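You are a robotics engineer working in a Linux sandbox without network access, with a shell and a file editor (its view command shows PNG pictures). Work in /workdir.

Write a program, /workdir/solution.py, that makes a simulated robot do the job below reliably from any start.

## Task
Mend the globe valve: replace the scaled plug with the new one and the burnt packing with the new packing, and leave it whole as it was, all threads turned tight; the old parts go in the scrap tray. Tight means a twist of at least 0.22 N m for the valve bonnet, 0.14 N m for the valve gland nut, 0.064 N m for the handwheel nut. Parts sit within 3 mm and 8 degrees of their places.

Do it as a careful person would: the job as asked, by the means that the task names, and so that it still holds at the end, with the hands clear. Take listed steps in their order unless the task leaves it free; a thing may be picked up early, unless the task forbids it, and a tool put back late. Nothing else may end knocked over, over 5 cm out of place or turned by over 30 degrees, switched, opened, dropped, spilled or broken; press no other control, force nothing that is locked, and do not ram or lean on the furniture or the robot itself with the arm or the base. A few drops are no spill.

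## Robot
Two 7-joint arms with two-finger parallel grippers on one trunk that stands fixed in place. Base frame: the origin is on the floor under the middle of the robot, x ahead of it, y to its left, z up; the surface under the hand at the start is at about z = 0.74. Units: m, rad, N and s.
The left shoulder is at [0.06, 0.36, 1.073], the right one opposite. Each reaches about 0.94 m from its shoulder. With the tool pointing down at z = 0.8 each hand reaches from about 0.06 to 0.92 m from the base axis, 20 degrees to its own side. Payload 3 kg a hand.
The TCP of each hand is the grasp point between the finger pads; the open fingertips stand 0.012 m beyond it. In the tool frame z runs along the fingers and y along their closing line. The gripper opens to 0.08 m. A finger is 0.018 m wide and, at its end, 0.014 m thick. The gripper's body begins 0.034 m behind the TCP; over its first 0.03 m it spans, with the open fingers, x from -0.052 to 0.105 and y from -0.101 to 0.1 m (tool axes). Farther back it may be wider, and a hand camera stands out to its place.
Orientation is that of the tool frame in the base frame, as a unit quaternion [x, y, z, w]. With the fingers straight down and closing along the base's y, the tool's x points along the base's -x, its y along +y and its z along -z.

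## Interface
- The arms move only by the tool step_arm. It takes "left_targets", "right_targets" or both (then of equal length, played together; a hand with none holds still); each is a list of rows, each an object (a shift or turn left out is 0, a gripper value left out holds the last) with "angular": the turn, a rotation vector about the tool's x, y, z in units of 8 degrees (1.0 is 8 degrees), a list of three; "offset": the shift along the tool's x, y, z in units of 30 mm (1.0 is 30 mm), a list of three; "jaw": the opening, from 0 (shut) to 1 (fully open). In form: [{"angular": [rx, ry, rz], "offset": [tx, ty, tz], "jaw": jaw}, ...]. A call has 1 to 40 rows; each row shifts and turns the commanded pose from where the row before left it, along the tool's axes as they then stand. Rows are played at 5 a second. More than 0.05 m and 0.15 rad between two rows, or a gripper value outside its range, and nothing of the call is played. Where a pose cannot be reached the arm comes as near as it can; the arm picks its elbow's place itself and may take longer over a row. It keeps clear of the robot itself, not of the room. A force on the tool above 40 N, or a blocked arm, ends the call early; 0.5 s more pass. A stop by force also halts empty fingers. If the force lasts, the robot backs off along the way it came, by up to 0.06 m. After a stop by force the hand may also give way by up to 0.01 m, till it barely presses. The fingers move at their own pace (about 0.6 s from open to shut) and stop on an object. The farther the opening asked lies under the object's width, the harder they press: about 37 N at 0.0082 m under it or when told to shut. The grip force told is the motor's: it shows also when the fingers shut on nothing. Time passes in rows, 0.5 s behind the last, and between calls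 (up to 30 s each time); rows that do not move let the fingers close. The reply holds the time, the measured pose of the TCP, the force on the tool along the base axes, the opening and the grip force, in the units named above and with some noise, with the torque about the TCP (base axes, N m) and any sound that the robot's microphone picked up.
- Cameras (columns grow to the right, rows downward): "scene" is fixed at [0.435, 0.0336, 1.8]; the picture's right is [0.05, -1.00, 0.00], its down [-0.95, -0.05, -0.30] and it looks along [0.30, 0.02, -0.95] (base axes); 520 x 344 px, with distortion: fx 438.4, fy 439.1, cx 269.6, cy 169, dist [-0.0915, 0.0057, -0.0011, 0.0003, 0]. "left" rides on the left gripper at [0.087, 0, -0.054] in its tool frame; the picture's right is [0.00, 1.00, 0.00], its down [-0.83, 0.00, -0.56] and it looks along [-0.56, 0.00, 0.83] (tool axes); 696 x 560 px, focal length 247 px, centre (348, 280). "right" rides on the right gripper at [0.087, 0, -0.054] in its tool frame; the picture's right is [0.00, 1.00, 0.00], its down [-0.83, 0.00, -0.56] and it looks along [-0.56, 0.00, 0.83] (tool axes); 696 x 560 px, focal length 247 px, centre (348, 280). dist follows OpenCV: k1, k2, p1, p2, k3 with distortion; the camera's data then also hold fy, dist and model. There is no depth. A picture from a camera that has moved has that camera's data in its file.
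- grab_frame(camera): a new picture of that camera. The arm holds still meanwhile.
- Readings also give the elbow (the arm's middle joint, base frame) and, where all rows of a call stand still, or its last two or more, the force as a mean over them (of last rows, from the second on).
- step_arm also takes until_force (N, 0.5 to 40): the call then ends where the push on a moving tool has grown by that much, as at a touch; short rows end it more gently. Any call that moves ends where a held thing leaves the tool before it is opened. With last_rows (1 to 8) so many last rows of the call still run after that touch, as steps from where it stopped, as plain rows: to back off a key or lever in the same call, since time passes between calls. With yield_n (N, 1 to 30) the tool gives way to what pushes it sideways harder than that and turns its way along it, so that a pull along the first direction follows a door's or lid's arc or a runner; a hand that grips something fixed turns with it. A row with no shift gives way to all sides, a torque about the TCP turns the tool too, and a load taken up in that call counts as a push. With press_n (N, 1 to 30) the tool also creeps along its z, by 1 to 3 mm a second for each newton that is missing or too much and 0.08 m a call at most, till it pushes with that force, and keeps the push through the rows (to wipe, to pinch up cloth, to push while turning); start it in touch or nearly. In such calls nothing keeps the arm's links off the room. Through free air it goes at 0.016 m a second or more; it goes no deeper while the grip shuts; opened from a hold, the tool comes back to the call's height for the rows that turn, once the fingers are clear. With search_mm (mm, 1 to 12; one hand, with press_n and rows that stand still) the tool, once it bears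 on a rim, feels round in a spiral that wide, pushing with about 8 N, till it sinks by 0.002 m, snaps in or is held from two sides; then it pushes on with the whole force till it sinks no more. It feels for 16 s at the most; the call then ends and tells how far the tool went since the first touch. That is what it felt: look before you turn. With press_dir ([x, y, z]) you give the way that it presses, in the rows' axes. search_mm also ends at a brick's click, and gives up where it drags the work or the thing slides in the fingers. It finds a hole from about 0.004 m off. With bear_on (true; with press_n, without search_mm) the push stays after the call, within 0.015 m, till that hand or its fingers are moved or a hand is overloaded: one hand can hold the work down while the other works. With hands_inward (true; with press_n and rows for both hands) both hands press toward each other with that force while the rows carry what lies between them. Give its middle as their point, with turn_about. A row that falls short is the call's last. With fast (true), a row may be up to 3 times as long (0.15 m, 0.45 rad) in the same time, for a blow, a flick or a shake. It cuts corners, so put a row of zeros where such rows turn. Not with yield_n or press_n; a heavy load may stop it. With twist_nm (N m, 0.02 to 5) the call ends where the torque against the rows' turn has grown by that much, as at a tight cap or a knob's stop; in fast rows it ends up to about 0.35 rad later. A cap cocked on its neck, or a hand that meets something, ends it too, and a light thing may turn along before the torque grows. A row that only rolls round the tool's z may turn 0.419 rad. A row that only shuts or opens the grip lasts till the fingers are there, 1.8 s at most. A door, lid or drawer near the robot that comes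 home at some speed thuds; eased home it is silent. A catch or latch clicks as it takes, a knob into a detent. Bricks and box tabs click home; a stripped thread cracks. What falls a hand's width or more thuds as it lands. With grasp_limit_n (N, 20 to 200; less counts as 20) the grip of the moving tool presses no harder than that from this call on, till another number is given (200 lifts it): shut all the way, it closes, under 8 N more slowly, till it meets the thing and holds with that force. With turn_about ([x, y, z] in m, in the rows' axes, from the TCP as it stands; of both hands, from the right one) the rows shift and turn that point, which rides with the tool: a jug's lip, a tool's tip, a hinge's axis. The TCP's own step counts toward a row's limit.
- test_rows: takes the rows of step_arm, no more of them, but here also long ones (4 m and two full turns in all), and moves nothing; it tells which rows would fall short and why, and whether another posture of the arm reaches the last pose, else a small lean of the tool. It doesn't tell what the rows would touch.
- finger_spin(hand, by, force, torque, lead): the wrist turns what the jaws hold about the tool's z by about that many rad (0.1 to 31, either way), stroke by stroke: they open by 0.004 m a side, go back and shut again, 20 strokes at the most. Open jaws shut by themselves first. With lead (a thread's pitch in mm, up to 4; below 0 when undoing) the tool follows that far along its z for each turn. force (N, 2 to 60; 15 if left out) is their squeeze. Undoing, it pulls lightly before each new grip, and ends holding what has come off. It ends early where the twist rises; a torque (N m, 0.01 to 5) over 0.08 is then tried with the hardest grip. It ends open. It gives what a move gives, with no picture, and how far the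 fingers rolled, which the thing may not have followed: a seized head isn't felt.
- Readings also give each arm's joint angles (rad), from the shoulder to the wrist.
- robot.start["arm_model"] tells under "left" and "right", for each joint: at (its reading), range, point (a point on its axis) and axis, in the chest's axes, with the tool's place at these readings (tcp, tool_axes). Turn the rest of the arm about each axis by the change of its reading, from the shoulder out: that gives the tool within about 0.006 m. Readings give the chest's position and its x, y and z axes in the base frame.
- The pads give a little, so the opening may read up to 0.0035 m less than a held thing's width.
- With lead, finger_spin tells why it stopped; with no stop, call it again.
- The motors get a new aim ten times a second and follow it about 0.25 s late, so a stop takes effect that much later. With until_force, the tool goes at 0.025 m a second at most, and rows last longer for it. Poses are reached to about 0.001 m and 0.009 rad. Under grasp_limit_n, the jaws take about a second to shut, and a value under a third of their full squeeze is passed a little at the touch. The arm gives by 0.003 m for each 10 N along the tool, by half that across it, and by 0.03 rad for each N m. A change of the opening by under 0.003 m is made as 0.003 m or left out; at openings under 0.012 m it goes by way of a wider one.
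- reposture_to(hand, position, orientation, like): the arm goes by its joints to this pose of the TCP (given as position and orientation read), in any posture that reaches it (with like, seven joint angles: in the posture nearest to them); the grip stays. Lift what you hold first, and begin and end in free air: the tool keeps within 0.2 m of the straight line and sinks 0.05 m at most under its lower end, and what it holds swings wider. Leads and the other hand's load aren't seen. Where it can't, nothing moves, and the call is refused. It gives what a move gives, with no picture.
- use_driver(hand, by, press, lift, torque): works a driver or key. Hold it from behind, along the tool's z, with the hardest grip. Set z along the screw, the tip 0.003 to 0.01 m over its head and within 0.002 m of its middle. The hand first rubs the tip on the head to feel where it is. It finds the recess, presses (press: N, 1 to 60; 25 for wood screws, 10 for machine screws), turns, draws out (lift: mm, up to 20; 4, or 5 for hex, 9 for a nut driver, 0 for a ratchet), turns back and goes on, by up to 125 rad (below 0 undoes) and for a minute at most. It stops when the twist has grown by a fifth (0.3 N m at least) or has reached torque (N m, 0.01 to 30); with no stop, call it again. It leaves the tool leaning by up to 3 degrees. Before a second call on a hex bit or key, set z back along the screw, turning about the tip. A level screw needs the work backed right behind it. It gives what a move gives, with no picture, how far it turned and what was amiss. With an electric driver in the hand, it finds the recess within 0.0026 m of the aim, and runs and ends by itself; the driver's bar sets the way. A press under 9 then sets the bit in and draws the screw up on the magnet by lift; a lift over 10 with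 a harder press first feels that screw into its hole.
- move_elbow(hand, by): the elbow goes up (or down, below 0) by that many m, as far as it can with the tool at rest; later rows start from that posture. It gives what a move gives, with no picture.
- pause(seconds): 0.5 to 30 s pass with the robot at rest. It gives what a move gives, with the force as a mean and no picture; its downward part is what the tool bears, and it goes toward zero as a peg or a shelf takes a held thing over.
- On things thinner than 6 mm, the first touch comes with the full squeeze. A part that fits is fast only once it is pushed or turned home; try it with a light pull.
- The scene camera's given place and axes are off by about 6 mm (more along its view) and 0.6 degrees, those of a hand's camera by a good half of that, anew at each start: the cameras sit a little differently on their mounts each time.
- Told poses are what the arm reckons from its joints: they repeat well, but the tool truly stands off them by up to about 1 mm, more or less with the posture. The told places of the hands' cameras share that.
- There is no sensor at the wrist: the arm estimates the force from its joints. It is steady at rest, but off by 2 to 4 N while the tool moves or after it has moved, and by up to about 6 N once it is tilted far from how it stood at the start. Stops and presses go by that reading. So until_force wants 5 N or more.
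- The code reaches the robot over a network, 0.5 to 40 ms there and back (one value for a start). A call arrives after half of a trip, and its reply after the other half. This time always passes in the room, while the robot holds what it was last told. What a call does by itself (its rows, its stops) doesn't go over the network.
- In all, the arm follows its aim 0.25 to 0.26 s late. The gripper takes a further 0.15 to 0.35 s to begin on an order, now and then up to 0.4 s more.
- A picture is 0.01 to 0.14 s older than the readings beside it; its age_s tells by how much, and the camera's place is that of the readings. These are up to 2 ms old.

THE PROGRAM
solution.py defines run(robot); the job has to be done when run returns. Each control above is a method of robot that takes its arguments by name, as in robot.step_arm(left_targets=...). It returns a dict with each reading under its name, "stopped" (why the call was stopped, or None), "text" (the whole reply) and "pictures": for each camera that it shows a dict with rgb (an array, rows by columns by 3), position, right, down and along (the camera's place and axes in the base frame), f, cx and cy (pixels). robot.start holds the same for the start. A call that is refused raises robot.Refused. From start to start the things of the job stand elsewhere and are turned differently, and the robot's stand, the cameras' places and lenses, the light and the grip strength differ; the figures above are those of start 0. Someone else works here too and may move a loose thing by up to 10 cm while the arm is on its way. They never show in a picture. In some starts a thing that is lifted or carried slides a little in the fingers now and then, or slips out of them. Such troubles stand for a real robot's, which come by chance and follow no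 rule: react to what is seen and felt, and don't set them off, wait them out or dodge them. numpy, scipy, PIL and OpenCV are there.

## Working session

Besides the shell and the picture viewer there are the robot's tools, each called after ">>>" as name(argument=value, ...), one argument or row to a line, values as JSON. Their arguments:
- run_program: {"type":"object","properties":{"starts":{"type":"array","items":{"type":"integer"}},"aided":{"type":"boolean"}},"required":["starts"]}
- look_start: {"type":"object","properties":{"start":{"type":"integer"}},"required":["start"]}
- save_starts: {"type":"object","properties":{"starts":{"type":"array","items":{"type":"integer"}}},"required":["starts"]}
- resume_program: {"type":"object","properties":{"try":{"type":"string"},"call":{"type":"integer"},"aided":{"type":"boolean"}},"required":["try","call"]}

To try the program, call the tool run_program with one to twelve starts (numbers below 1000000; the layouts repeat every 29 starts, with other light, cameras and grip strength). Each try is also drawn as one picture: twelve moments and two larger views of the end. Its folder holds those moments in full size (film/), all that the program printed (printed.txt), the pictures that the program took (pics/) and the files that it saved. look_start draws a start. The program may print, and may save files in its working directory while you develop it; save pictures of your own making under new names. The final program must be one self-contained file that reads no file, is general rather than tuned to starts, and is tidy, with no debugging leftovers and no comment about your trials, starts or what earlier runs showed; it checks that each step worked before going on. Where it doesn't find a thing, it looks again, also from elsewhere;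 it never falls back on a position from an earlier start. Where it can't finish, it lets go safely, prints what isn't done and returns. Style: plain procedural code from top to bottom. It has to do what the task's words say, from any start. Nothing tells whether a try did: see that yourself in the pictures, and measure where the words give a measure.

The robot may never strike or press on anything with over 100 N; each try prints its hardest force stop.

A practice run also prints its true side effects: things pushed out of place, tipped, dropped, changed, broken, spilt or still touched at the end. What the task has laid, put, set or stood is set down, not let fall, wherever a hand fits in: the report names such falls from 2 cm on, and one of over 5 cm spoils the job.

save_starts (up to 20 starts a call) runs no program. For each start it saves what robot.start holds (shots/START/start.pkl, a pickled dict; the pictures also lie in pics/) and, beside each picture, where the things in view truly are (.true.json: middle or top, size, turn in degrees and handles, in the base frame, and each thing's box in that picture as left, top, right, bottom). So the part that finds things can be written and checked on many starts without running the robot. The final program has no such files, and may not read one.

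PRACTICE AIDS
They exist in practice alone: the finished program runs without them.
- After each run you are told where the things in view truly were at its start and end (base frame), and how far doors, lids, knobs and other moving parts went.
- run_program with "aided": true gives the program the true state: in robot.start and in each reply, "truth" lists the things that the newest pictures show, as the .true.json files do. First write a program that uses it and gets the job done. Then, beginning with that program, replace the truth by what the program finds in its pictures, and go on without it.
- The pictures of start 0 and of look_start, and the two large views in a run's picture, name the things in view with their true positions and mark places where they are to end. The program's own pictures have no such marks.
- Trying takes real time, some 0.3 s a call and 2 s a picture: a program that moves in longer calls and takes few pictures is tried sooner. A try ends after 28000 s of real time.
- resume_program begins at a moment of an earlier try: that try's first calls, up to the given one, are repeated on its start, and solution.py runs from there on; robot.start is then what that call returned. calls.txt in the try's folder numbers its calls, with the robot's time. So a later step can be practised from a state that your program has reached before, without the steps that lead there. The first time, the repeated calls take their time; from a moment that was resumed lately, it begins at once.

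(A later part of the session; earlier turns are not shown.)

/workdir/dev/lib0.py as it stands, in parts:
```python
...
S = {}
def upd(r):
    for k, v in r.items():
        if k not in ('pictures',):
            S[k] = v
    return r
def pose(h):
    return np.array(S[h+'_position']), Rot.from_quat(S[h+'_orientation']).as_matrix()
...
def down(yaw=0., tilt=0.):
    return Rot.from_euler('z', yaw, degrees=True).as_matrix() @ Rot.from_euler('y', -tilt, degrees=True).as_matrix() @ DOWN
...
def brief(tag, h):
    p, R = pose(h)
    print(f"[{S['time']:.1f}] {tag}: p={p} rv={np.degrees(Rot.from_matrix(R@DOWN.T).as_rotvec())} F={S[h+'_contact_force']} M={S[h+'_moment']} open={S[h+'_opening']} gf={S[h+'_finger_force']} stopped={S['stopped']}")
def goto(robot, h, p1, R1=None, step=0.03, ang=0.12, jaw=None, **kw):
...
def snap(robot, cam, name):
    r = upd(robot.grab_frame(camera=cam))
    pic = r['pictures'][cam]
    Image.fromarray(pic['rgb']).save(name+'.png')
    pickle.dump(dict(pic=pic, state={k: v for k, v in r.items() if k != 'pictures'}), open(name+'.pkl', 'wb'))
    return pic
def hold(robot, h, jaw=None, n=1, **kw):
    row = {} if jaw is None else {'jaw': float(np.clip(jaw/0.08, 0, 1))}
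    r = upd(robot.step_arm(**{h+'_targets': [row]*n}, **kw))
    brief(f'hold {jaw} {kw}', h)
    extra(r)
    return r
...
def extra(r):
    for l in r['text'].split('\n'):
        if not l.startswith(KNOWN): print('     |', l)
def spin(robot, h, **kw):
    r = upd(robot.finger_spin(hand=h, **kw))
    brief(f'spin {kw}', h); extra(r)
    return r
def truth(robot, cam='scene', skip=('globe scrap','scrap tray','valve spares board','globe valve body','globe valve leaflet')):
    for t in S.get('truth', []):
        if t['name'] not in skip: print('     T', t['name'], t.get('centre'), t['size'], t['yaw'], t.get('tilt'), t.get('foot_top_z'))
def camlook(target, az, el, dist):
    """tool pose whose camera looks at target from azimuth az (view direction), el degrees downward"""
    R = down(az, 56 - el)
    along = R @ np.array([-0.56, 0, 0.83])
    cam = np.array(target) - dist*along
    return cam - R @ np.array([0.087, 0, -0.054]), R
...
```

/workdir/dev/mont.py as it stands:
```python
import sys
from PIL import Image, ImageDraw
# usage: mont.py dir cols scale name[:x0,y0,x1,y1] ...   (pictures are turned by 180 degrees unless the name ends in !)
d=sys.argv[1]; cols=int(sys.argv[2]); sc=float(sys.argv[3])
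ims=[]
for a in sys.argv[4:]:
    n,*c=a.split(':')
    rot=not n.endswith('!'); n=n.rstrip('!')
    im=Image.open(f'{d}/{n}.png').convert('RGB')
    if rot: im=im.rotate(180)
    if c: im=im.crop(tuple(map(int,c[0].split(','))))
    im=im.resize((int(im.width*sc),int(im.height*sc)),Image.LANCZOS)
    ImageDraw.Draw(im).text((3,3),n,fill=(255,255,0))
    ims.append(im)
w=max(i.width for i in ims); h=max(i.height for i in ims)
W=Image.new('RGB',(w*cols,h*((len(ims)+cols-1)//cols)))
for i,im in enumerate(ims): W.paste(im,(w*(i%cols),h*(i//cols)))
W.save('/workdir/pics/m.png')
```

```bash
cd /workdir && d=$(ls -d runs/* | tail -1); grep -v "T new\|T valve bon\|T valve gl" $d/printed.txt; python3 dev/mont.py $d 3 0.9 b0l b1l b1 b2 b2s! b4l
```

```text
[4.5] repost [0.6212 0.0584 0.9664]: p=[0.6213 0.0583 0.9665] rv=[-57.9292 -68.6817 -64.1119] F=[-0.3, 2.1, -3.4] M=[-0.23, 0.03, -0.21] open=0.08 gf=0.0 stopped=None
     q [-0.075, 0.443, 0.337, 2.103, 1.775, 1.136, -2.573]
[5.7] goto [0.6212 0.0584 0.9064]: p=[0.6218 0.0581 0.9062] rv=[-57.8954 -69.0706 -64.3582] F=[0.0, -0.4, -4.0] M=[-0.25, 0.09, -0.21] open=0.08 gf=0.0 stopped=None
[9.4] goto [ 0.6345 -0.0171  0.8983]: p=[ 0.6335 -0.0173  0.8985] rv=[-58.011  -69.0479 -64.3371] F=[0.0, 0.2, -2.6] M=[-0.05, 0.11, -0.1] open=0.08 gf=0.0 stopped=None
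[0.017, 0.693, 0.393, 1.915, 1.845, 1.021, -2.683]
[11.1] hold 0.0 {}: p=[ 0.6336 -0.0172  0.8986] rv=[-57.9828 -69.0143 -64.1712] F=[0.2, 0.1, -2.6] M=[-0.05, 0.11, -0.11] open=0.0547 gf=37.8 stopped=None
     | left joints allow a turn about the tool's z of: [0.873, -4.712]
[14.0] goto [ 0.4755 -0.078   0.9488]: p=[ 0.4761 -0.0783  0.949 ] rv=[  6.94   -40.4636  19.0555] F=[0.7, -0.4, 2.5] M=[0.2, 0.03, -0.18] open=0.08 gf=0.2 stopped=None
[16.1] goto [ 0.605 -0.1    1.02 ]: p=[ 0.6042 -0.0994  1.0199] rv=[0.2292 0.2292 0.    ] F=[-0.1, -0.3, -0.5] M=[-0.09, -0.2, -0.3] open=0.0323 gf=0.1 stopped=None
[17.5] goto [ 0.635 -0.02   0.97 ]: p=[ 0.6357 -0.0207  0.9698] rv=[-0.1146 -0.4584 -0.1146] F=[-1.9, -0.2, 1.8] M=[-0.03, -0.4, 0.03] open=0.0323 gf=0.1 stopped=None
[19.0] goto [ 0.635 -0.02   0.924]: p=[ 0.635  -0.0198  0.9243] rv=[0.1146 0.3438 0.    ] F=[0.3, 0.4, -0.3] M=[-0.11, 0.0, -0.22] open=0.0323 gf=0.0 stopped=None
[20.3] hold 0.0 {}: p=[ 0.6349 -0.0199  0.9243] rv=[0.2292 0.3438 0.    ] F=[0.3, 0.3, -0.3] M=[-0.12, -0.01, -0.22] open=0.016 gf=38.3 stopped=None
     | right joints allow a turn about the tool's z of: [1.396, -4.712]
[45.3] spin {'by': -6.3, 'force': 30, 'lead': -1.0, 'torque': 0.3}: p=[ 0.6343 -0.0199  0.9253] rv=[  -0.5362    0.1787 -178.7387] F=[0.2, -0.2, 0.5] M=[-0.12, -0.08, -0.1] open=0.0262 gf=0.1 stopped=None
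     | fingers rolled: -6.301
     | strokes: 3
[45.3] left: p=[ 0.634  -0.017   0.8986] rv=[-57.9828 -69.0143 -64.1712] F=[1.4, -0.8, -4.2] M=[-0.35, 0.18, -0.19] open=0.0547 gf=38.2 stopped=None
     T valve spindle [0.635, -0.02, 0.87] [0.018, 0.018, 0.092] -83.0 0 [0.824, 0.916]
     T red handwheel [0.635, -0.02, 0.9] [0.054, 0.054, 0.01] -90.0 0 [0.895, 0.905]
     T wheel washer [0.635, -0.02, 0.907] [0.025, 0.025, 0.004] -90.0 0 [0.905, 0.909]
     T handwheel nut [0.635, -0.02, 0.917] [0.017, 0.017, 0.013] -89.0 0 [0.91, 0.923]
[79.0] spin {'by': -6.3, 'force': 30, 'lead': -1.0, 'torque': 0.3}: p=[ 0.635  -0.0196  0.9262] rv=[  -0.5324   -0.     -177.4786] F=[-1.0, 0.0, 0.5] M=[-0.08, -0.23, -0.05] open=0.0262 gf=0.1 stopped=None
     | fingers rolled: -6.301
     | strokes: 3
[79.0] left: p=[ 0.6339 -0.017   0.8986] rv=[-57.9828 -69.0143 -64.1712] F=[2.6, 0.6, -5.3] M=[-0.48, 0.11, -0.39] open=0.0547 gf=37.4 stopped=None
     T valve spindle [0.635, -0.02, 0.87] [0.018, 0.018, 0.092] -82.0 0 [0.824, 0.916]
     T red handwheel [0.635, -0.02, 0.9] [0.054, 0.054, 0.01] -89.0 0 [0.895, 0.905]
     T wheel washer [0.635, -0.02, 0.907] [0.025, 0.025, 0.004] -91.0 0 [0.905, 0.909]
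     T handwheel nut [0.635, -0.02, 0.918] [0.017, 0.017, 0.013] -88.0 0 [0.911, 0.924]
[112.4] spin {'by': -6.3, 'force': 30, 'lead': -1.0, 'torque': 0.3}: p=[ 0.6351 -0.0197  0.9271] rv=[  -0.1764   -0.3528 -176.2156] F=[-1.3, 0.1, 0.1] M=[-0.07, -0.14, -0.27] open=0.0262 gf=0.0 stopped=None
     | fingers rolled: -6.301
     | strokes: 3
[112.4] left: p=[ 0.6341 -0.0173  0.8992] rv=[-57.9828 -69.0143 -64.1712] F=[2.0, 0.3, -4.0] M=[-0.19, 0.03, -0.4] open=0.0547 gf=37.5 stopped=None
     T valve spindle [0.635, -0.02, 0.87] [0.018, 0.018, 0.092] -82.0 0 [0.824, 0.915]
     T red handwheel [0.635, -0.02, 0.901] [0.054, 0.054, 0.01] -89.0 0 [0.895, 0.906]
     T wheel washer [0.635, -0.02, 0.908] [0.025, 0.025, 0.004] -91.0 0 [0.906, 0.91]
     T handwheel nut [0.635, -0.02, 0.918] [0.017, 0.017, 0.013] -87.0 0 [0.912, 0.925]
[146.1] spin {'by': -6.3, 'force': 30, 'lead': -1.0, 'torque': 0.3}: p=[ 0.6349 -0.0199  0.9281] rv=[   0.1751   -0.5254 -174.9553] F=[0.4, 0.3, 1.0] M=[-0.03, -0.01, -0.24] open=0.0262 gf=0.1 stopped=None
     | fingers rolled: -6.301
     | strokes: 3
[146.1] left: p=[ 0.6341 -0.0173  0.8992] rv=[-57.9828 -69.0143 -64.1712] F=[1.8, -0.4, -4.3] M=[-0.16, -0.17, -0.33] open=0.0547 gf=38.3 stopped=None
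     T valve spindle [0.635, -0.02, 0.87] [0.018, 0.018, 0.092] -83.0 0 [0.824, 0.916]
     T red handwheel [0.635, -0.02, 0.901] [0.054, 0.054, 0.01] -89.0 0 [0.895, 0.906]
     T wheel washer [0.635, -0.02, 0.908] [0.025, 0.025, 0.004] -91.0 0 [0.906, 0.91]
     T handwheel nut [0.635, -0.02, 0.919] [0.017, 0.017, 0.013] -86.0 0 [0.913, 0.926]
```

View /workdir/pics/m.png

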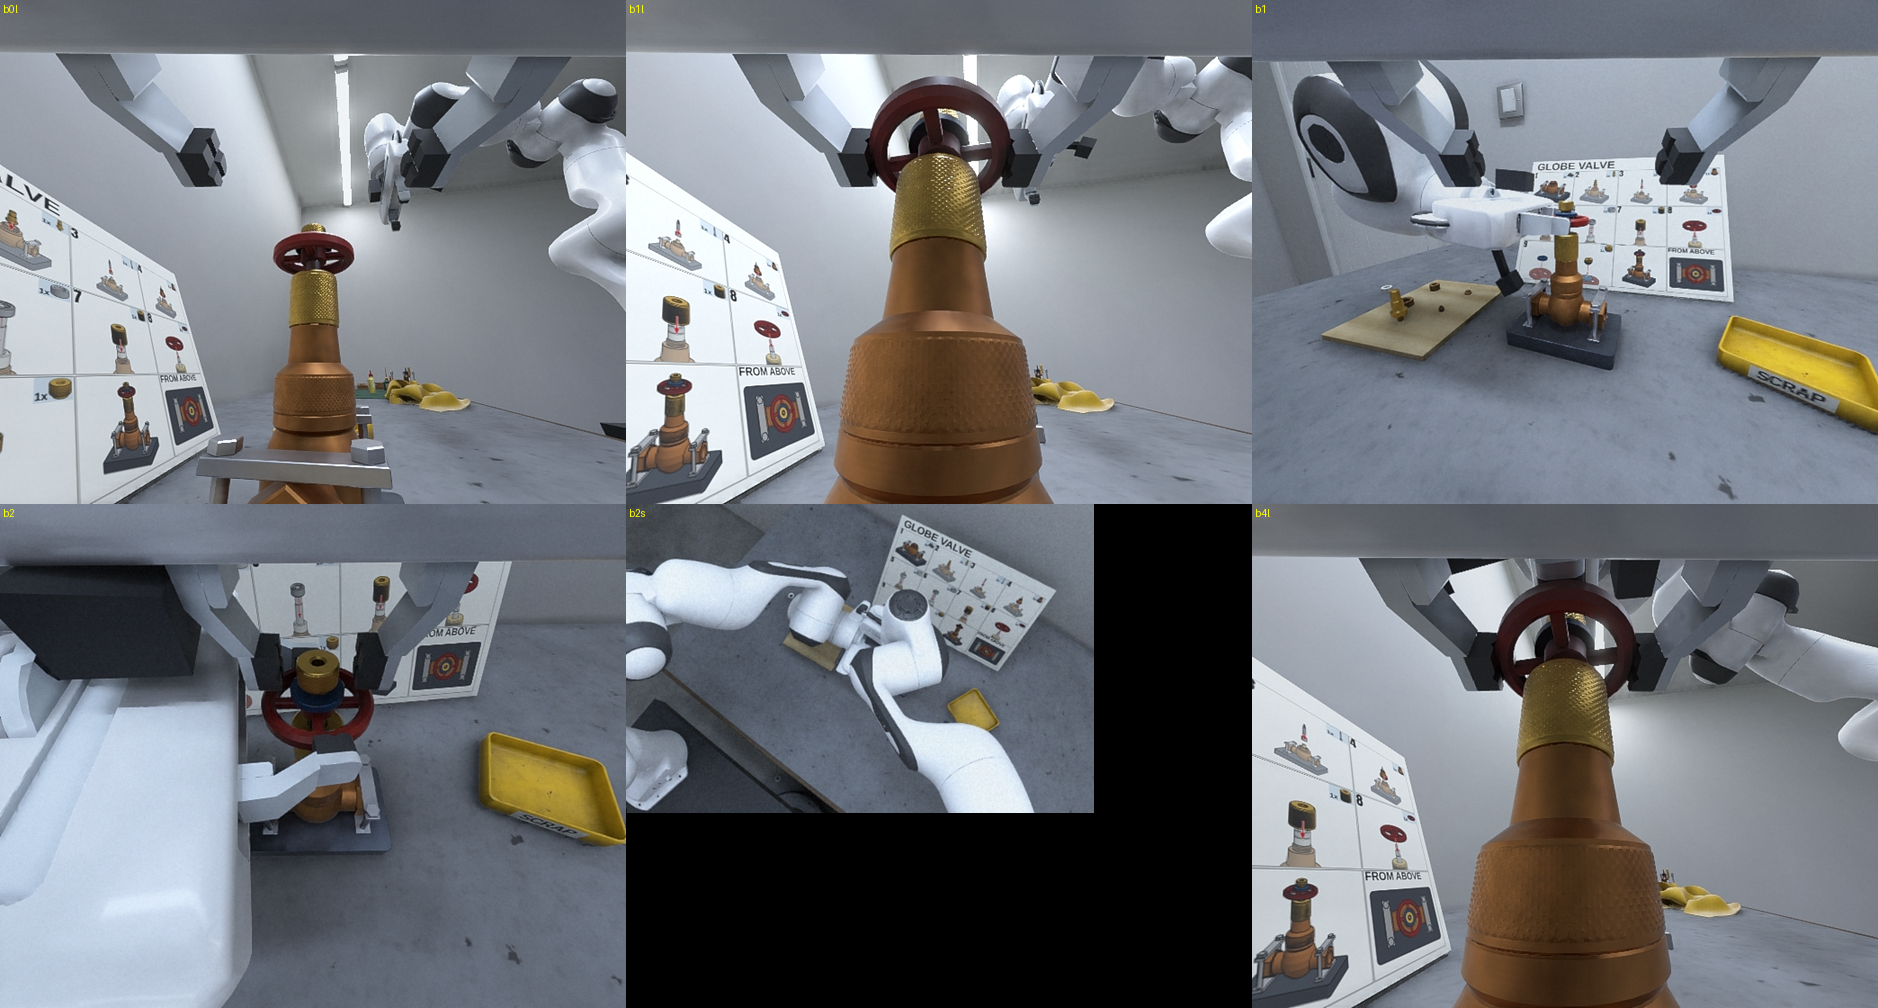

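```bash
cd /workdir && tail -3 runs/007_start1/calls.txt; cat dev/lib0.py dev/kin.py > solution.py && cat >> solution.py <<'EOF'
def run(robot):
    upd(robot.start)
    print(robot.start.keys())
    x, y = 0.635, -0.02
    h = 'right'
    for i in range(4):
        r = spin(robot, h, by=-6.3, force=20, lead=-0.8, torque=0.3)
        snap(robot, h, f'c3{i}'); truth(robot)
        if S[h+'_finger_force'] > 5: break
    p, R = pose(h)
    goto(robot, h, p+[0, 0, 0.03], step=0.005)
    snap(robot, h, 'c4'); truth(robot)
    snap(robot, 'left', 'c4l')
EOF
```

```text
21 146.1 s finger_spin
22 146.1 s grab_frame
23 146.4 s grab_frame
```

>>> resume_program(
  try="runs/007_start1",
  call=23,
  aided=true,
)

```text
start 1: the program ran to its end; ended at 233 s after 9 calls; force stops 0; side effects: globe wheel is still touched; globe nut is still touched; picture: runs/008_start1/film.png
truly, at the start (base frame, m): new plug middle [0.574, 0.22, 0.774], turned 75.0 degrees; new packing middle [0.648, 0.367, 0.745], turned 31.0 degrees; red handwheel middle [0.635, -0.02, 0.9], turned -90.0 degrees; wheel washer middle [0.635, -0.02, 0.907], turned -90.0 degrees; valve bonnet middle [0.635, -0.02, 0.836], turned -90.0 degrees; valve gland nut middle [0.635, -0.02, 0.868], turned -90.0 degrees; handwheel nut middle [0.635, -0.02, 0.916], turned -90.0 degrees; globe scrap top [0.661, -0.273, 0.744], turned -114.0 degrees; scrap tray middle [0.661, -0.273, 0.751], turned -114.0 degrees; valve spares board middle [0.622, 0.217, 0.75], turned -85.0 degrees; globe valve body middle [0.635, -0.02, 0.781], turned -90.0 degrees
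truly, at the end (base frame, m): new packing middle [0.648, 0.367, 0.745], turned 31.0 degrees; valve spindle middle [0.635, -0.019, 0.87], turned -89.0 degrees; red handwheel middle [0.635, -0.02, 0.901], turned -89.0 degrees; wheel washer middle [0.635, -0.02, 0.908], turned -91.0 degrees; valve bonnet middle [0.635, -0.02, 0.836], turned -90.0 degrees; valve gland nut middle [0.635, -0.02, 0.868], turned -90.0 degrees; handwheel nut middle [0.635, -0.02, 0.956], turned 158.0 degrees; globe scrap top [0.661, -0.273, 0.744], turned -114.0 degrees; globe valve body middle [0.635, -0.02, 0.781], turned -90.0 degrees; globe valve leaflet middle [0.886, -0.049, 0.873], turned -84.0 degrees; valve spares board middle [0.622, 0.217, 0.75], turned -85.0 degrees; scrap tray middle [0.661, -0.273, 0.751], turned -114.0 degrees
0.648, 0.367, 0.745] [0.017, 0.017, 0.011] 31.0 0 [0.74, 0.751]
     T valve spindle [0.635, -0.02, 0.87] [0.018, 0.018, 0.092] -82.0 0 [0.824, 0.916]
     T red handwheel [0.635, -0.02, 0.901] [0.054, 0.054, 0.01] -89.0 0 [0.896, 0.906]
     T wheel washer [0.635, -0.02, 0.908] [0.025, 0.025, 0.004] -91.0 0 [0.906, 0.91]
     T valve bonnet [0.635, -0.02, 0.836] [0.041, 0.041, 0.048] -90.0 0 [0.812, 0.86]
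     T valve gland nut [0.635, -0.02, 0.868] [0.029, 0.029, 0.032] -90.0 0 [0.852, 0.884]
     T handwheel nut [0.635, -0.02, 0.921] [0.017, 0.017, 0.013] -83.0 0 [0.914, 0.927]
[230.1] spin {'by': -6.3, 'force': 20, 'lead': -0.8, 'torque': 0.3}: p=[ 0.6348 -0.0209  0.9363] rv=[  -0.135    -0.675  -111.9198] F=[-0.9, 0.8, -1.1] M=[-0.15, -0.15, -0.12] open=0.0163 gf=18.5 stopped=it has come off its thread and is still held
     | fingers rolled: -4.189
     | strokes: 2
     | stopped: it has come off its thread and is still held
     T new plug [0.574, 0.22, 0.774] [0.021, 0.021, 0.05] 75.0 0 [0.749, 0.799]
     T new packing [0.648, 0.367, 0.745] [0.017, 0.017, 0.011] 31.0 0 [0.74, 0.751]
     T valve spindle [0.635, -0.019, 0.87] [0.018, 0.018, 0.092] -89.0 0 [0.824, 0.915]
     T red handwheel [0.635, -0.02, 0.901] [0.054, 0.054, 0.01] -89.0 0 [0.896, 0.906]
     T wheel washer [0.635, -0.02, 0.908] [0.025, 0.025, 0.004] -91.0 0 [0.906, 0.91]
     T valve bonnet [0.635, -0.02, 0.836] [0.041, 0.041, 0.048] -90.0 0 [0.812, 0.86]
     T valve gland nut [0.635, -0.02, 0.868] [0.029, 0.029, 0.032] -90.0 0 [0.852, 0.884]
     T handwheel nut [0.635, -0.021, 0.926] [0.017, 0.017, 0.013] 158.0 1 [0.92, 0.933]
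[232.4] goto [ 0.6348 -0.0209  0.9663]: p=[ 0.6347 -0.0202  0.9663] rv=[  -0.135    -0.675  -111.9198] F=[0.1, -0.5, 0.7] M=[0.13, -0.16, -0.05] open=0.016 gf=38.1 stopped=None
     T new plug [0.574, 0.22, 0.774] [0.021, 0.021, 0.05] 75.0 0 [0.749, 0.799]
     T new packing [0.648, 0.367, 0.745] [0.017, 0.017, 0.011] 31.0 0 [0.74, 0.751]
     T valve spindle [0.635, -0.019, 0.87] [0.018, 0.018, 0.092] -89.0 0 [0.824, 0.915]
     T red handwheel [0.635, -0.02, 0.901] [0.054, 0.054, 0.01] -89.0 0 [0.896, 0.906]
     T wheel washer [0.635, -0.02, 0.908] [0.025, 0.025, 0.004] -91.0 0 [0.906, 0.91]
     T valve bonnet [0.635, -0.02, 0.836] [0.041, 0.041, 0.048] -90.0 0 [0.812, 0.86]
     T valve gland nut [0.635, -0.02, 0.868] [0.029, 0.029, 0.032] -90.0 0 [0.852, 0.884]
     T handwheel nut [0.635, -0.02, 0.956] [0.017, 0.017, 0.013] 158.0 1 [0.95, 0.963]
```

```bash
cd /workdir && d=$(ls -d runs/* | tail -1); echo $d; grep -v "T new\|T valve bon\|T valve gl" $d/printed.txt; python3 dev/mont.py $d 2 1 c4 c4l; tail -3 $d/calls.txt
```

```text
runs/008_start1
dict_keys(['stopped', 'text', 'time', 'left_position', 'left_orientation', 'left_contact_force', 'left_moment', 'left_opening', 'left_finger_force', 'left_joint angles', 'left_elbow', 'right_position', 'right_orientation', 'right_contact_force', 'right_moment', 'right_opening', 'right_finger_force', 'right_joint angles', 'right_elbow', 'chest position', 'chest axes', 'taken', 'truth', 'pictures', 'arm_model'])
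[179.3] spin {'by': -6.3, 'force': 20, 'lead': -0.8, 'torque': 0.3}: p=[ 0.6344 -0.0195  0.9295] rv=[   0.3484   -0.5226 -174.0396] F=[-1.0, -1.4, 1.0] M=[0.13, 0.0, -0.16] open=0.0262 gf=0.1 stopped=None
     | fingers rolled: -6.301
     | strokes: 3
     T valve spindle [0.635, -0.02, 0.87] [0.018, 0.018, 0.092] -82.0 0 [0.824, 0.916]
     T red handwheel [0.635, -0.02, 0.901] [0.054, 0.054, 0.01] -89.0 0 [0.896, 0.906]
     T wheel washer [0.635, -0.02, 0.908] [0.025, 0.025, 0.004] -91.0 0 [0.906, 0.91]
     T handwheel nut [0.635, -0.02, 0.92] [0.017, 0.017, 0.013] -85.0 0 [0.913, 0.927]
[212.1] spin {'by': -6.3, 'force': 20, 'lead': -0.8, 'torque': 0.3}: p=[ 0.635  -0.0192  0.9309] rv=[  -0.       -1.0373 -172.5442] F=[0.1, -0.4, 1.3] M=[-0.06, -0.15, -0.14] open=0.0262 gf=0.0 stopped=None
     | fingers rolled: -6.301
     | strokes: 3
     T valve spindle [0.635, -0.02, 0.87] [0.018, 0.018, 0.092] -82.0 0 [0.824, 0.916]
     T red handwheel [0.635, -0.02, 0.901] [0.054, 0.054, 0.01] -89.0 0 [0.896, 0.906]
     T wheel washer [0.635, -0.02, 0.908] [0.025, 0.025, 0.004] -91.0 0 [0.906, 0.91]
     T handwheel nut [0.635, -0.02, 0.921] [0.017, 0.017, 0.013] -83.0 0 [0.914, 0.927]
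[230.1] spin {'by': -6.3, 'force': 20, 'lead': -0.8, 'torque': 0.3}: p=[ 0.6348 -0.0209  0.9363] rv=[  -0.135    -0.675  -111.9198] F=[-0.9, 0.8, -1.1] M=[-0.15, -0.15, -0.12] open=0.0163 gf=18.5 stopped=it has come off its thread and is still held
     | fingers rolled: -4.189
     | strokes: 2
     | stopped: it has come off its thread and is still held
     T valve spindle [0.635, -0.019, 0.87] [0.018, 0.018, 0.092] -89.0 0 [0.824, 0.915]
     T red handwheel [0.635, -0.02, 0.901] [0.054, 0.054, 0.01] -89.0 0 [0.896, 0.906]
     T wheel washer [0.635, -0.02, 0.908] [0.025, 0.025, 0.004] -91.0 0 [0.906, 0.91]
     T handwheel nut [0.635, -0.021, 0.926] [0.017, 0.017, 0.013] 158.0 1 [0.92, 0.933]
[232.4] goto [ 0.6348 -0.0209  0.9663]: p=[ 0.6347 -0.0202  0.9663] rv=[  -0.135    -0.675  -111.9198] F=[0.1, -0.5, 0.7] M=[0.13, -0.16, -0.05] open=0.016 gf=38.1 stopped=None
     T valve spindle [0.635, -0.019, 0.87] [0.018, 0.018, 0.092] -89.0 0 [0.824, 0.915]
     T red handwheel [0.635, -0.02, 0.901] [0.054, 0.054, 0.01] -89.0 0 [0.896, 0.906]
     T wheel washer [0.635, -0.02, 0.908] [0.025, 0.025, 0.004] -91.0 0 [0.906, 0.91]
     T handwheel nut [0.635, -0.02, 0.956] [0.017, 0.017, 0.013] 158.0 1 [0.95, 0.963]
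30 232.4 s step_arm
31 232.4 s grab_frame
32 232.6 s grab_frame
```

```bash
cd /workdir && for d in runs/*; do echo $d $(stat -c %y $d/solution.py | cut -c12-19) $(stat -c %y $d/film.png | cut -c12-19) $(stat -c %w $d | cut -c12-19); done; ls -la --time-style=full-iso runs/007_start1 runs/008_start1 | cut -c30-
```

```text
runs/003_start1 21:13:03 00:00:00 21:13:03
runs/004_start1 21:15:05 00:00:00 21:15:05
runs/005_start1 21:19:16 00:00:00 21:19:16
runs/006_start1 21:30:01 00:00:00 21:30:01
runs/007_start1 21:31:18 00:00:00 21:31:18
runs/008_start1 21:39:51 00:00:00 21:39:51


096 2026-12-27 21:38:59.053990657 +0000 .
096 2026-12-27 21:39:51.745992879 +0000 ..
528 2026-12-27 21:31:24.234154570 +0000 b0l.pkl
307 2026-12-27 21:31:24.229971473 +0000 b0l.png
401 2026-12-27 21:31:41.960072729 +0000 b1.pkl
476 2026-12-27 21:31:41.953972221 +0000 b1.png
401 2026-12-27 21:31:31.782766979 +0000 b1l.pkl
205 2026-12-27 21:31:31.777971792 +0000 b1l.png
528 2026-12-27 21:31:57.802309270 +0000 b2.pkl
325 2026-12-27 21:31:57.797972889 +0000 b2.png
874 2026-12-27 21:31:59.187527901 +0000 b2s.pkl
028 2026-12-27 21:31:59.181972947 +0000 b2s.png
406 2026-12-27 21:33:35.041003300 +0000 b30.pkl
555 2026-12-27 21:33:35.033976990 +0000 b30.png
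406 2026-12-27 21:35:06.399097585 +0000 b31.pkl
200 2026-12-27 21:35:06.393980844 +0000 b31.png
406 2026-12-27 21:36:35.965581218 +0000 b32.pkl
388 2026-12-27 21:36:35.957984621 +0000 b32.png
406 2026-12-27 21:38:12.695114864 +0000 b33.pkl
528 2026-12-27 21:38:12.689988701 +0000 b33.png
406 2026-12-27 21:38:14.140469648 +0000 b4l.pkl
303 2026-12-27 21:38:14.133988762 +0000 b4l.png
465 1970-01-01 00:00:00.000000000 +0000 calls.txt
096 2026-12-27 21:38:59.037990656 +0000 film
724 1970-01-01 00:00:00.000000000 +0000 film.png
096 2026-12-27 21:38:13.873534267 +0000 pics
763 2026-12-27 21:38:12.695114864 +0000 printed.txt
682 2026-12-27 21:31:18.913702905 +0000 solution.py



096 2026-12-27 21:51:22.174022000 +0000 .
096 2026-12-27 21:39:51.745992879 +0000 ..
528 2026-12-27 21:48:24.926926366 +0000 c30.pkl
876 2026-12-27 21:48:24.922014524 +0000 c30.png
528 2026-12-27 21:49:48.411411729 +0000 c31.pkl
195 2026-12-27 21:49:48.406018045 +0000 c31.png
528 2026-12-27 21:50:37.451672475 +0000 c32.pkl
549 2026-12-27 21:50:37.446020114 +0000 c32.png
528 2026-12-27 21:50:42.170964060 +0000 c4.pkl
473 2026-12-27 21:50:42.166020313 +0000 c4.png
528 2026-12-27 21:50:43.181143773 +0000 c4l.pkl
795 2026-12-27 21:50:43.174020356 +0000 c4l.png
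664 1970-01-01 00:00:00.000000000 +0000 calls.txt
096 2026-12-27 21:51:22.162022000 +0000 film
961 1970-01-01 00:00:00.000000000 +0000 film.png
096 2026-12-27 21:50:42.983955082 +0000 pics
209 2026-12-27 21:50:42.170964060 +0000 printed.txt
061 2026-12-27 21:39:51.752166125 +0000 solution.py
```

View /workdir/pics/m.png

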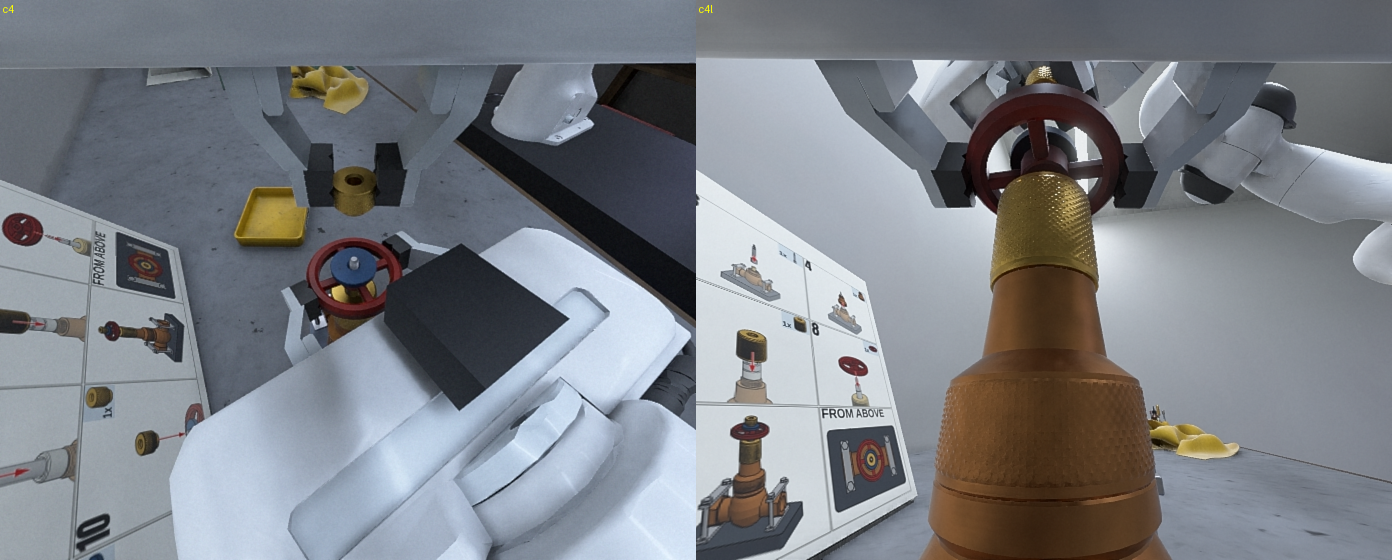

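```bash
cd /workdir && cat >> dev/lib0.py <<'EOF'
def act(robot, h, rows, tag='', **kw):
    t = time.time()
    r = upd(robot.step_arm(**{h+'_targets': rows}, **kw))
    brief(f'{tag} {kw} ({time.time()-t:.1f}s)', h); extra(r)
    return r
def roll(a, dz=0., per=0.415):
    n = int(np.ceil(abs(a)/per))
    return [{'angular': [0, 0, a/n/np.radians(8)], 'offset': [0, 0, dz/n/0.03]} for _ in range(n)]
def J(w): return {'jaw': float(np.clip(w/0.08, 0, 1))}
def T1(*names):
    for t in S.get('truth', []):
        if any(n in t['name'] for n in names) and 'centre' in t: print('     T', t['name'], t.get('centre'), t['size'], t['yaw'], t.get('tilt'), t.get('foot_top_z'))
EOF
cat dev/lib0.py dev/kin.py > solution.py && cat >> solution.py <<'EOF'
def run(robot):
    upd(robot.start)
    x, y = 0.635, -0.02
    h = 'right'
    goto(robot, h, [0.52, -0.2, 0.99], down())
    goto(robot, h, [0.50, -0.2, 0.77], down())
    snap(robot, h, 'd0')
    goto(robot, h, [0.50, -0.2, 0.752], down(), step=0.003, until_force=5)
    hold(robot, h, 0.03)
    snap(robot, h, 'd1'); T1('nut')
    hold(robot, 'left', 0.08)
    p, R = pose('left')
    goto(robot, 'left', p-0.06*R[:, 2])
    goto(robot, 'left', *camlook([x, y, 0.87], -80, 0, 0.23))
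    snap(robot, 'left', 'd2l')
    goto(robot, h, [0.52, -0.15, 0.97], down(), jaw=0.9)
    goto(robot, h, [x, y, 0.95], down())
    goto(robot, h, [x, y, 0.908], down(), step=0.01)
    snap(robot, h, 'd2')
    hold(robot, h, 0.0)
    goto(robot, h, [x, y, 0.945], down(), step=0.005, until_force=15)
    snap(robot, h, 'd3'); T1('wheel', 'spindle')
    snap(robot, 'left', 'd3l')
    goto(robot, h, [0.50, -0.1, 0.95], down())
    goto(robot, h, [0.50, -0.1, 0.77], down())
    goto(robot, h, [0.50, -0.1, 0.748], down(), step=0.003, until_force=5)
    hold(robot, h, 0.07)
    snap(robot, h, 'd4'); T1('wheel', 'spindle')
    goto(robot, h, [0.52, -0.1, 0.97], down(), jaw=0.55)
    goto(robot, h, [x, y, 0.94], down())
    snap(robot, h, 'd5')
    goto(robot, h, [x, y, 0.90], down(), step=0.01)
    goto(robot, h, [x, y, 0.865], down(), step=0.002, until_force=6)
    snap(robot, 'left', 'd5l')
    goto(robot, h, [x, y, 0.886], down())
    print(S['right_joint angles'])
    act(robot, h, roll(1.2), 'pre')
    for i in range(7):
        try:
            act(robot, h, [J(0)], 'shut')
            act(robot, h, roll(-5.2, -0.001), 'turn', fast=True)
            snap(robot, h, f'd6{i}'); T1('gland', 'spindle', 'bonnet')
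            z0 = pose(h)[0][2]
            act(robot, h, [{'offset': [0, 0, -0.001/0.03]}]*4, 'pull')
            if pose(h)[0][2]-z0 > 0.0033 and abs(S['right_contact_force'][2]) < 3.5: break
            act(robot, h, [{'offset': [0, 0, 0.004/0.03]}, J(0.04)] + roll(5.2), 'back', fast=True)
        except robot.Refused as e:
            print('refused', e); return
    p, R = pose(h)
    goto(robot, h, [p[0], p[1], 0.96], step=0.005, until_force=10)
    snap(robot, h, 'd7'); snap(robot, 'left', 'd7l'); truth(robot)
EOF
```

```text
(no output)
```

>>> resume_program(
  try="runs/008_start1",
  call=32,
  aided=true,
)

```text
start 1: the program ran to its end; ended at 279 s after 42 calls; force stops 0; side effects: none; picture: runs/009_start1/film.png
truly, at the start (base frame, m): new plug middle [0.574, 0.22, 0.774], turned 75.0 degrees; new packing middle [0.648, 0.367, 0.745], turned 31.0 degrees; red handwheel middle [0.635, -0.02, 0.9], turned -90.0 degrees; wheel washer middle [0.635, -0.02, 0.907], turned -90.0 degrees; valve bonnet middle [0.635, -0.02, 0.836], turned -90.0 degrees; valve gland nut middle [0.635, -0.02, 0.868], turned -90.0 degrees; handwheel nut middle [0.635, -0.02, 0.916], turned -90.0 degrees; globe scrap top [0.661, -0.273, 0.744], turned -114.0 degrees; scrap tray middle [0.661, -0.273, 0.751], turned -114.0 degrees; valve spares board middle [0.622, 0.217, 0.75], turned -85.0 degrees; globe valve body middle [0.635, -0.02, 0.781], turned -90.0 degrees
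truly, at the end (base frame, m): valve spindle middle [0.635, -0.019, 0.87], turned -89.0 degrees; red handwheel middle [0.635, -0.02, 0.9], turned -89.0 degrees; wheel washer middle [0.635, -0.02, 0.907], turned -91.0 degrees; valve bonnet middle [0.635, -0.02, 0.836], turned -90.0 degrees; valve gland nut middle [0.635, -0.02, 0.868], turned -90.0 degrees; handwheel nut middle [0.555, -0.047, 0.748], turned -158.0 degrees; globe scrap top [0.661, -0.273, 0.744], turned -114.0 degrees; valve spares board middle [0.622, 0.217, 0.75], turned -85.0 degrees; globe valve body middle [0.635, -0.02, 0.781], turned -90.0 degrees; scrap tray middle [0.661, -0.273, 0.751], turned -114.0 degrees; globe valve leaflet middle [0.886, -0.049, 0.873], turned -84.0 degrees
o [ 0.635 -0.02   0.865]: p=[ 0.5491 -0.0711  0.9196] rv=[ -0.2463  -2.8321 -74.6199] F=[0.0, 0.7, 1.2] M=[-0.33, 0.08, -0.22] open=0.0445 gf=0.0 stopped=None
[271.2] goto [ 0.635 -0.02   0.886]: p=[ 0.5491 -0.0711  0.9196] rv=[ -0.2463  -2.8321 -74.6199] F=[-0.1, 0.8, 1.3] M=[-0.35, 0.06, -0.23] open=0.0445 gf=0.1 stopped=None
[-0.696, 1.635, 1.721, 2.042, -1.602, 1.756, -3.646]
[272.3] pre {} (0.7s): p=[ 0.5488 -0.0708  0.9194] rv=[   1.6639   -3.3279 -143.8541] F=[-1.0, 0.3, 1.1] M=[0.04, -0.22, -0.19] open=0.0445 gf=0.0 stopped=None
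     | right joints allow a turn about the tool's z of: [4.538, -1.047]
[273.9] shut {} (1.0s): p=[ 0.5493 -0.071   0.9197] rv=[   1.6653   -3.1792 -143.8211] F=[0.0, -0.2, 0.3] M=[-0.15, 0.02, -0.25] open=0.0 gf=27.7 stopped=None
     | right joints allow a turn about the tool's z of: [4.538, -1.047]
[275.3] turn {'fast': True} (0.9s): p=[ 0.5492 -0.0714  0.9194] rv=[ -0.3698  -2.7117 -74.9423] F=[0.5, 0.6, 0.4] M=[-0.05, 0.02, -0.08] open=0.0 gf=27.4 stopped=None
     | right hand out of reach, approached as far as the arm can: row 4 (row 4: joint 7 at its end (1 is at the shoulder); short by 0.0 m and 0.401 rad)
     | right joints allow a turn about the tool's z of: [5.76, 0.0]
     T valve spindle [0.635, -0.019, 0.87] [0.018, 0.018, 0.092] -89.0 0 [0.824, 0.915]
     T valve bonnet [0.635, -0.02, 0.836] [0.041, 0.041, 0.048] -90.0 0 [0.812, 0.86]
     T valve gland nut [0.635, -0.02, 0.868] [0.029, 0.029, 0.032] -90.0 0 [0.852, 0.884]
[276.9] pull {} (0.8s): p=[ 0.5492 -0.0713  0.9238] rv=[ -0.3696  -2.7106 -75.0333] F=[0.6, 0.0, 0.3] M=[-0.07, 0.05, -0.27] open=0.0 gf=28.2 stopped=None
     | right joints allow a turn about the tool's z of: [5.76, 0.0]
[279.0] goto [ 0.5492 -0.0713  0.96  ]: p=[ 0.5487 -0.0716  0.9593] rv=[ -0.3696  -2.7106 -75.0333] F=[1.0, 0.2, 0.2] M=[0.0, 0.22, -0.24] open=0.0 gf=27.7 stopped=None
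     T new packing [0.648, 0.367, 0.745] [0.017, 0.017, 0.011] 31.0 0 [0.74, 0.751]
     T valve spindle [0.635, -0.019, 0.87] [0.018, 0.018, 0.092] -89.0 0 [0.824, 0.915]
     T red handwheel [0.635, -0.02, 0.9] [0.054, 0.054, 0.01] -89.0 1 [0.895, 0.905]
     T wheel washer [0.635, -0.02, 0.907] [0.025, 0.025, 0.004] -91.0 1 [0.905, 0.909]
     T valve bonnet [0.635, -0.02, 0.836] [0.041, 0.041, 0.048] -90.0 0 [0.812, 0.86]
     T valve gland nut [0.635, -0.02, 0.868] [0.029, 0.029, 0.032] -90.0 0 [0.852, 0.884]
     T handwheel nut [0.555, -0.047, 0.748] [0.017, 0.017, 0.013] -158.0 90 [0.737, 0.76]
```

```bash
cd /workdir && d=$(ls -d runs/* | tail -1); echo $d; cat $d/printed.txt; ls -la --time-style=full-iso $d/*.pkl | cut -c35-; tail -3 $d/calls.txt
```

```text
runs/009_start1
[235.1] goto [ 0.52 -0.2   0.99]: p=[ 0.603  -0.0693  0.9719] rv=[ -0.2497  -0.3745 -81.6495] F=[1.2, 1.3, 1.8] M=[-0.14, -0.03, -0.13] open=0.016 gf=38.0 stopped=None
[236.5] goto [ 0.5  -0.2   0.77]: p=[ 0.6037 -0.0698  0.973 ] rv=[ -0.2498  -0.2498 -81.5629] F=[0.0, 0.6, 0.9] M=[-0.07, -0.13, -0.23] open=0.016 gf=37.9 stopped=None
[244.7] goto [ 0.5   -0.2    0.752]: p=[ 0.5572 -0.0683  0.9376] rv=[ -0.247   -0.9879 -76.1903] F=[2.2, 0.8, 1.1] M=[-0.03, 0.29, -0.12] open=0.016 gf=38.1 stopped=None
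[245.6] hold 0.03 {}: p=[ 0.5572 -0.0683  0.9376] rv=[ -0.247   -0.9879 -76.1903] F=[2.0, 0.8, 1.3] M=[-0.03, 0.27, -0.12] open=0.0301 gf=0.0 stopped=None
     | right joints allow a turn about the tool's z of: [5.585, 0.0]
     | heard: thud
     T valve gland nut [0.635, -0.02, 0.868] [0.029, 0.029, 0.032] -90.0 0 [0.852, 0.884]
     T handwheel nut [0.555, -0.047, 0.749] [0.017, 0.017, 0.013] -158.0 90 [0.737, 0.76]
[247.0] hold 0.08 {}: p=[ 0.634  -0.0174  0.8992] rv=[-57.9828 -69.0143 -64.1712] F=[1.5, -1.1, -4.7] M=[-0.24, -0.01, -0.34] open=0.08 gf=0.0 stopped=None
     | left joints allow a turn about the tool's z of: [0.873, -4.712]
[248.1] goto [0.6236 0.0414 0.9053]: p=[0.6236 0.0419 0.9057] rv=[-57.9828 -69.0143 -64.1712] F=[1.5, -2.8, -3.5] M=[-0.24, 0.01, -0.25] open=0.08 gf=0.1 stopped=None
[249.6] goto [0.6112 0.1148 0.9119]: p=[0.611  0.1147 0.9116] rv=[-38.765  -46.3635 -73.28  ] F=[3.3, 0.5, -3.7] M=[-0.22, 0.26, -0.44] open=0.08 gf=0.2 stopped=None
[251.1] goto [ 0.52 -0.15  0.97]: p=[ 0.5566 -0.069   0.9375] rv=[ -0.247   -0.9879 -76.1903] F=[0.7, 0.3, 1.0] M=[-0.19, 0.02, 0.03] open=0.0717 gf=0.1 stopped=None
[251.8] goto [ 0.635 -0.02   0.95 ]: p=[ 0.5558 -0.0679  0.9373] rv=[ -0.247   -0.9879 -76.1903] F=[0.5, -0.6, 1.1] M=[-0.1, -0.11, 0.01] open=0.0717 gf=0.1 stopped=None
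[252.5] goto [ 0.635 -0.02   0.908]: p=[ 0.5553 -0.0673  0.9377] rv=[ -0.2466  -0.9864 -75.708 ] F=[0.6, -0.5, 1.6] M=[-0.08, -0.09, -0.05] open=0.0717 gf=0.0 stopped=None
[254.0] hold 0.0 {}: p=[ 0.5553 -0.0674  0.9377] rv=[ -0.2466  -0.9864 -75.708 ] F=[0.6, -0.4, 1.4] M=[-0.1, -0.09, -0.05] open=0.0 gf=29.8 stopped=None
     | right joints allow a turn about the tool's z of: [5.585, 0.0]
[254.8] goto [ 0.635 -0.02   0.945]: p=[ 0.5553 -0.0674  0.9377] rv=[ -0.2466  -0.9864 -75.708 ] F=[0.6, -0.6, 1.4] M=[-0.09, -0.08, -0.06] open=0.0 gf=29.2 stopped=None
     T valve spindle [0.635, -0.019, 0.87] [0.018, 0.018, 0.092] -89.0 0 [0.824, 0.915]
     T red handwheel [0.635, -0.02, 0.9] [0.054, 0.054, 0.01] -89.0 1 [0.895, 0.905]
     T wheel washer [0.635, -0.02, 0.907] [0.025, 0.025, 0.004] -91.0 1 [0.905, 0.909]
     T handwheel nut [0.555, -0.047, 0.748] [0.017, 0.017, 0.013] -158.0 90 [0.737, 0.76]
[255.9] goto [ 0.5  -0.1   0.95]: p=[ 0.5544 -0.0669  0.9375] rv=[ -0.2466  -0.9864 -75.708 ] F=[-0.3, 0.2, 1.1] M=[-0.14, -0.04, -0.17] open=0.0 gf=29.3 stopped=None
[256.6] goto [ 0.5  -0.1   0.77]: p=[ 0.5532 -0.0667  0.9364] rv=[ -0.2466  -0.9864 -75.708 ] F=[-1.0, 0.6, 0.6] M=[-0.15, -0.14, -0.11] open=0.0 gf=29.6 stopped=None
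[258.4] goto [ 0.5   -0.1    0.748]: p=[ 0.547  -0.0651  0.9318] rv=[  0.1231  -1.7234 -74.7199] F=[-0.4, 0.0, 0.2] M=[-0.14, -0.17, 0.0] open=0.0 gf=29.5 stopped=None
[259.7] hold 0.07 {}: p=[ 0.547  -0.0651  0.9318] rv=[  0.1231  -1.7234 -74.7199] F=[-0.6, 0.0, 0.1] M=[-0.14, -0.19, 0.0] open=0.0704 gf=0.1 stopped=None
     | right joints allow a turn about the tool's z of: [5.585, 0.0]
     T valve spindle [0.635, -0.019, 0.87] [0.018, 0.018, 0.092] -89.0 0 [0.824, 0.915]
     T red handwheel [0.635, -0.02, 0.9] [0.054, 0.054, 0.01] -89.0 1 [0.895, 0.905]
     T wheel washer [0.635, -0.02, 0.907] [0.025, 0.025, 0.004] -91.0 1 [0.905, 0.909]
     T handwheel nut [0.555, -0.047, 0.748] [0.017, 0.017, 0.013] -158.0 90 [0.737, 0.76]
[261.2] goto [ 0.52 -0.1   0.97]: p=[ 0.547  -0.0651  0.9318] rv=[  0.1231  -1.7234 -74.7199] F=[-0.4, 0.0, 0.0] M=[-0.14, -0.18, 0.0] open=0.0445 gf=0.1 stopped=None
[261.9] goto [ 0.635 -0.02   0.94 ]: p=[ 0.5465 -0.0642  0.9318] rv=[  0.1231  -1.7234 -74.7199] F=[-0.2, -0.3, 1.2] M=[-0.18, -0.17, -0.01] open=0.0445 gf=0.1 stopped=None
[262.8] goto [ 0.635 -0.02   0.9  ]: p=[ 0.5459 -0.0633  0.9317] rv=[  0.1231  -1.7234 -74.7199] F=[-0.2, -0.3, 1.0] M=[-0.13, -0.17, -0.12] open=0.0445 gf=0.1 stopped=None
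[270.3] goto [ 0.635 -0.02   0.865]: p=[ 0.5491 -0.0711  0.9196] rv=[ -0.2463  -2.8321 -74.6199] F=[0.0, 0.7, 1.2] M=[-0.33, 0.08, -0.22] open=0.0445 gf=0.0 stopped=None
[271.2] goto [ 0.635 -0.02   0.886]: p=[ 0.5491 -0.0711  0.9196] rv=[ -0.2463  -2.8321 -74.6199] F=[-0.1, 0.8, 1.3] M=[-0.35, 0.06, -0.23] open=0.0445 gf=0.1 stopped=None
[-0.696, 1.635, 1.721, 2.042, -1.602, 1.756, -3.646]
[272.3] pre {} (0.7s): p=[ 0.5488 -0.0708  0.9194] rv=[   1.6639   -3.3279 -143.8541] F=[-1.0, 0.3, 1.1] M=[0.04, -0.22, -0.19] open=0.0445 gf=0.0 stopped=None
     | right joints allow a turn about the tool's z of: [4.538, -1.047]
[273.9] shut {} (1.0s): p=[ 0.5493 -0.071   0.9197] rv=[   1.6653   -3.1792 -143.8211] F=[0.0, -0.2, 0.3] M=[-0.15, 0.02, -0.25] open=0.0 gf=27.7 stopped=None
     | right joints allow a turn about the tool's z of: [4.538, -1.047]
[275.3] turn {'fast': True} (0.9s): p=[ 0.5492 -0.0714  0.9194] rv=[ -0.3698  -2.7117 -74.9423] F=[0.5, 0.6, 0.4] M=[-0.05, 0.02, -0.08] open=0.0 gf=27.4 stopped=None
     | right hand out of reach, approached as far as the arm can: row 4 (row 4: joint 7 at its end (1 is at the shoulder); short by 0.0 m and 0.401 rad)
     | right joints allow a turn about the tool's z of: [5.76, 0.0]
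     T valve spindle [0.635, -0.019, 0.87] [0.018, 0.018, 0.092] -89.0 0 [0.824, 0.915]
     T valve bonnet [0.635, -0.02, 0.836] [0.041, 0.041, 0.048] -90.0 0 [0.812, 0.86]
     T valve gland nut [0.635, -0.02, 0.868] [0.029, 0.029, 0.032] -90.0 0 [0.852, 0.884]
[276.9] pull {} (0.8s): p=[ 0.5492 -0.0713  0.9238] rv=[ -0.3696  -2.7106 -75.0333] F=[0.6, 0.0, 0.3] M=[-0.07, 0.05, -0.27] open=0.0 gf=28.2 stopped=None
     | right joints allow a turn about the tool's z of: [5.76, 0.0]
[279.0] goto [ 0.5492 -0.0713  0.96  ]: p=[ 0.5487 -0.0716  0.9593] rv=[ -0.3696  -2.7106 -75.0333] F=[1.0, 0.2, 0.2] M=[0.0, 0.22, -0.24] open=0.0 gf=27.7 stopped=None
     T new packing [0.648, 0.367, 0.745] [0.017, 0.017, 0.011] 31.0 0 [0.74, 0.751]
     T valve spindle [0.635, -0.019, 0.87] [0.018, 0.018, 0.092] -89.0 0 [0.824, 0.915]
     T red handwheel [0.635, -0.02, 0.9] [0.054, 0.054, 0.01] -89.0 1 [0.895, 0.905]
     T wheel washer [0.635, -0.02, 0.907] [0.025, 0.025, 0.004] -91.0 1 [0.905, 0.909]
     T valve bonnet [0.635, -0.02, 0.836] [0.041, 0.041, 0.048] -90.0 0 [0.812, 0.86]
     T valve gland nut [0.635, -0.02, 0.868] [0.029, 0.029, 0.032] -90.0 0 [0.852, 0.884]
     T handwheel nut [0.555, -0.047, 0.748] [0.017, 0.017, 0.013] -158.0 90 [0.737, 0.76]
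026-12-27 21:56:41.662728229 +0000 runs/009_start1/d0.pkl
026-12-27 21:57:06.128334458 +0000 runs/009_start1/d1.pkl
026-12-27 21:57:12.915774173 +0000 runs/009_start1/d2.pkl
026-12-27 21:57:10.603016658 +0000 runs/009_start1/d2l.pkl
026-12-27 21:57:14.928226442 +0000 runs/009_start1/d3.pkl
026-12-27 21:57:15.557710602 +0000 runs/009_start1/d3l.pkl
026-12-27 21:57:19.146569819 +0000 runs/009_start1/d4.pkl
026-12-27 21:57:21.008804381 +0000 runs/009_start1/d5.pkl
026-12-27 21:57:26.274037358 +0000 runs/009_start1/d5l.pkl
026-12-27 21:57:30.037008599 +0000 runs/009_start1/d60.pkl
026-12-27 21:57:32.671494553 +0000 runs/009_start1/d7.pkl
026-12-27 21:57:33.331133165 +0000 runs/009_start1/d7l.pkl
72 279.0 s step_arm
73 279.0 s grab_frame
74 279.2 s grab_frame
```

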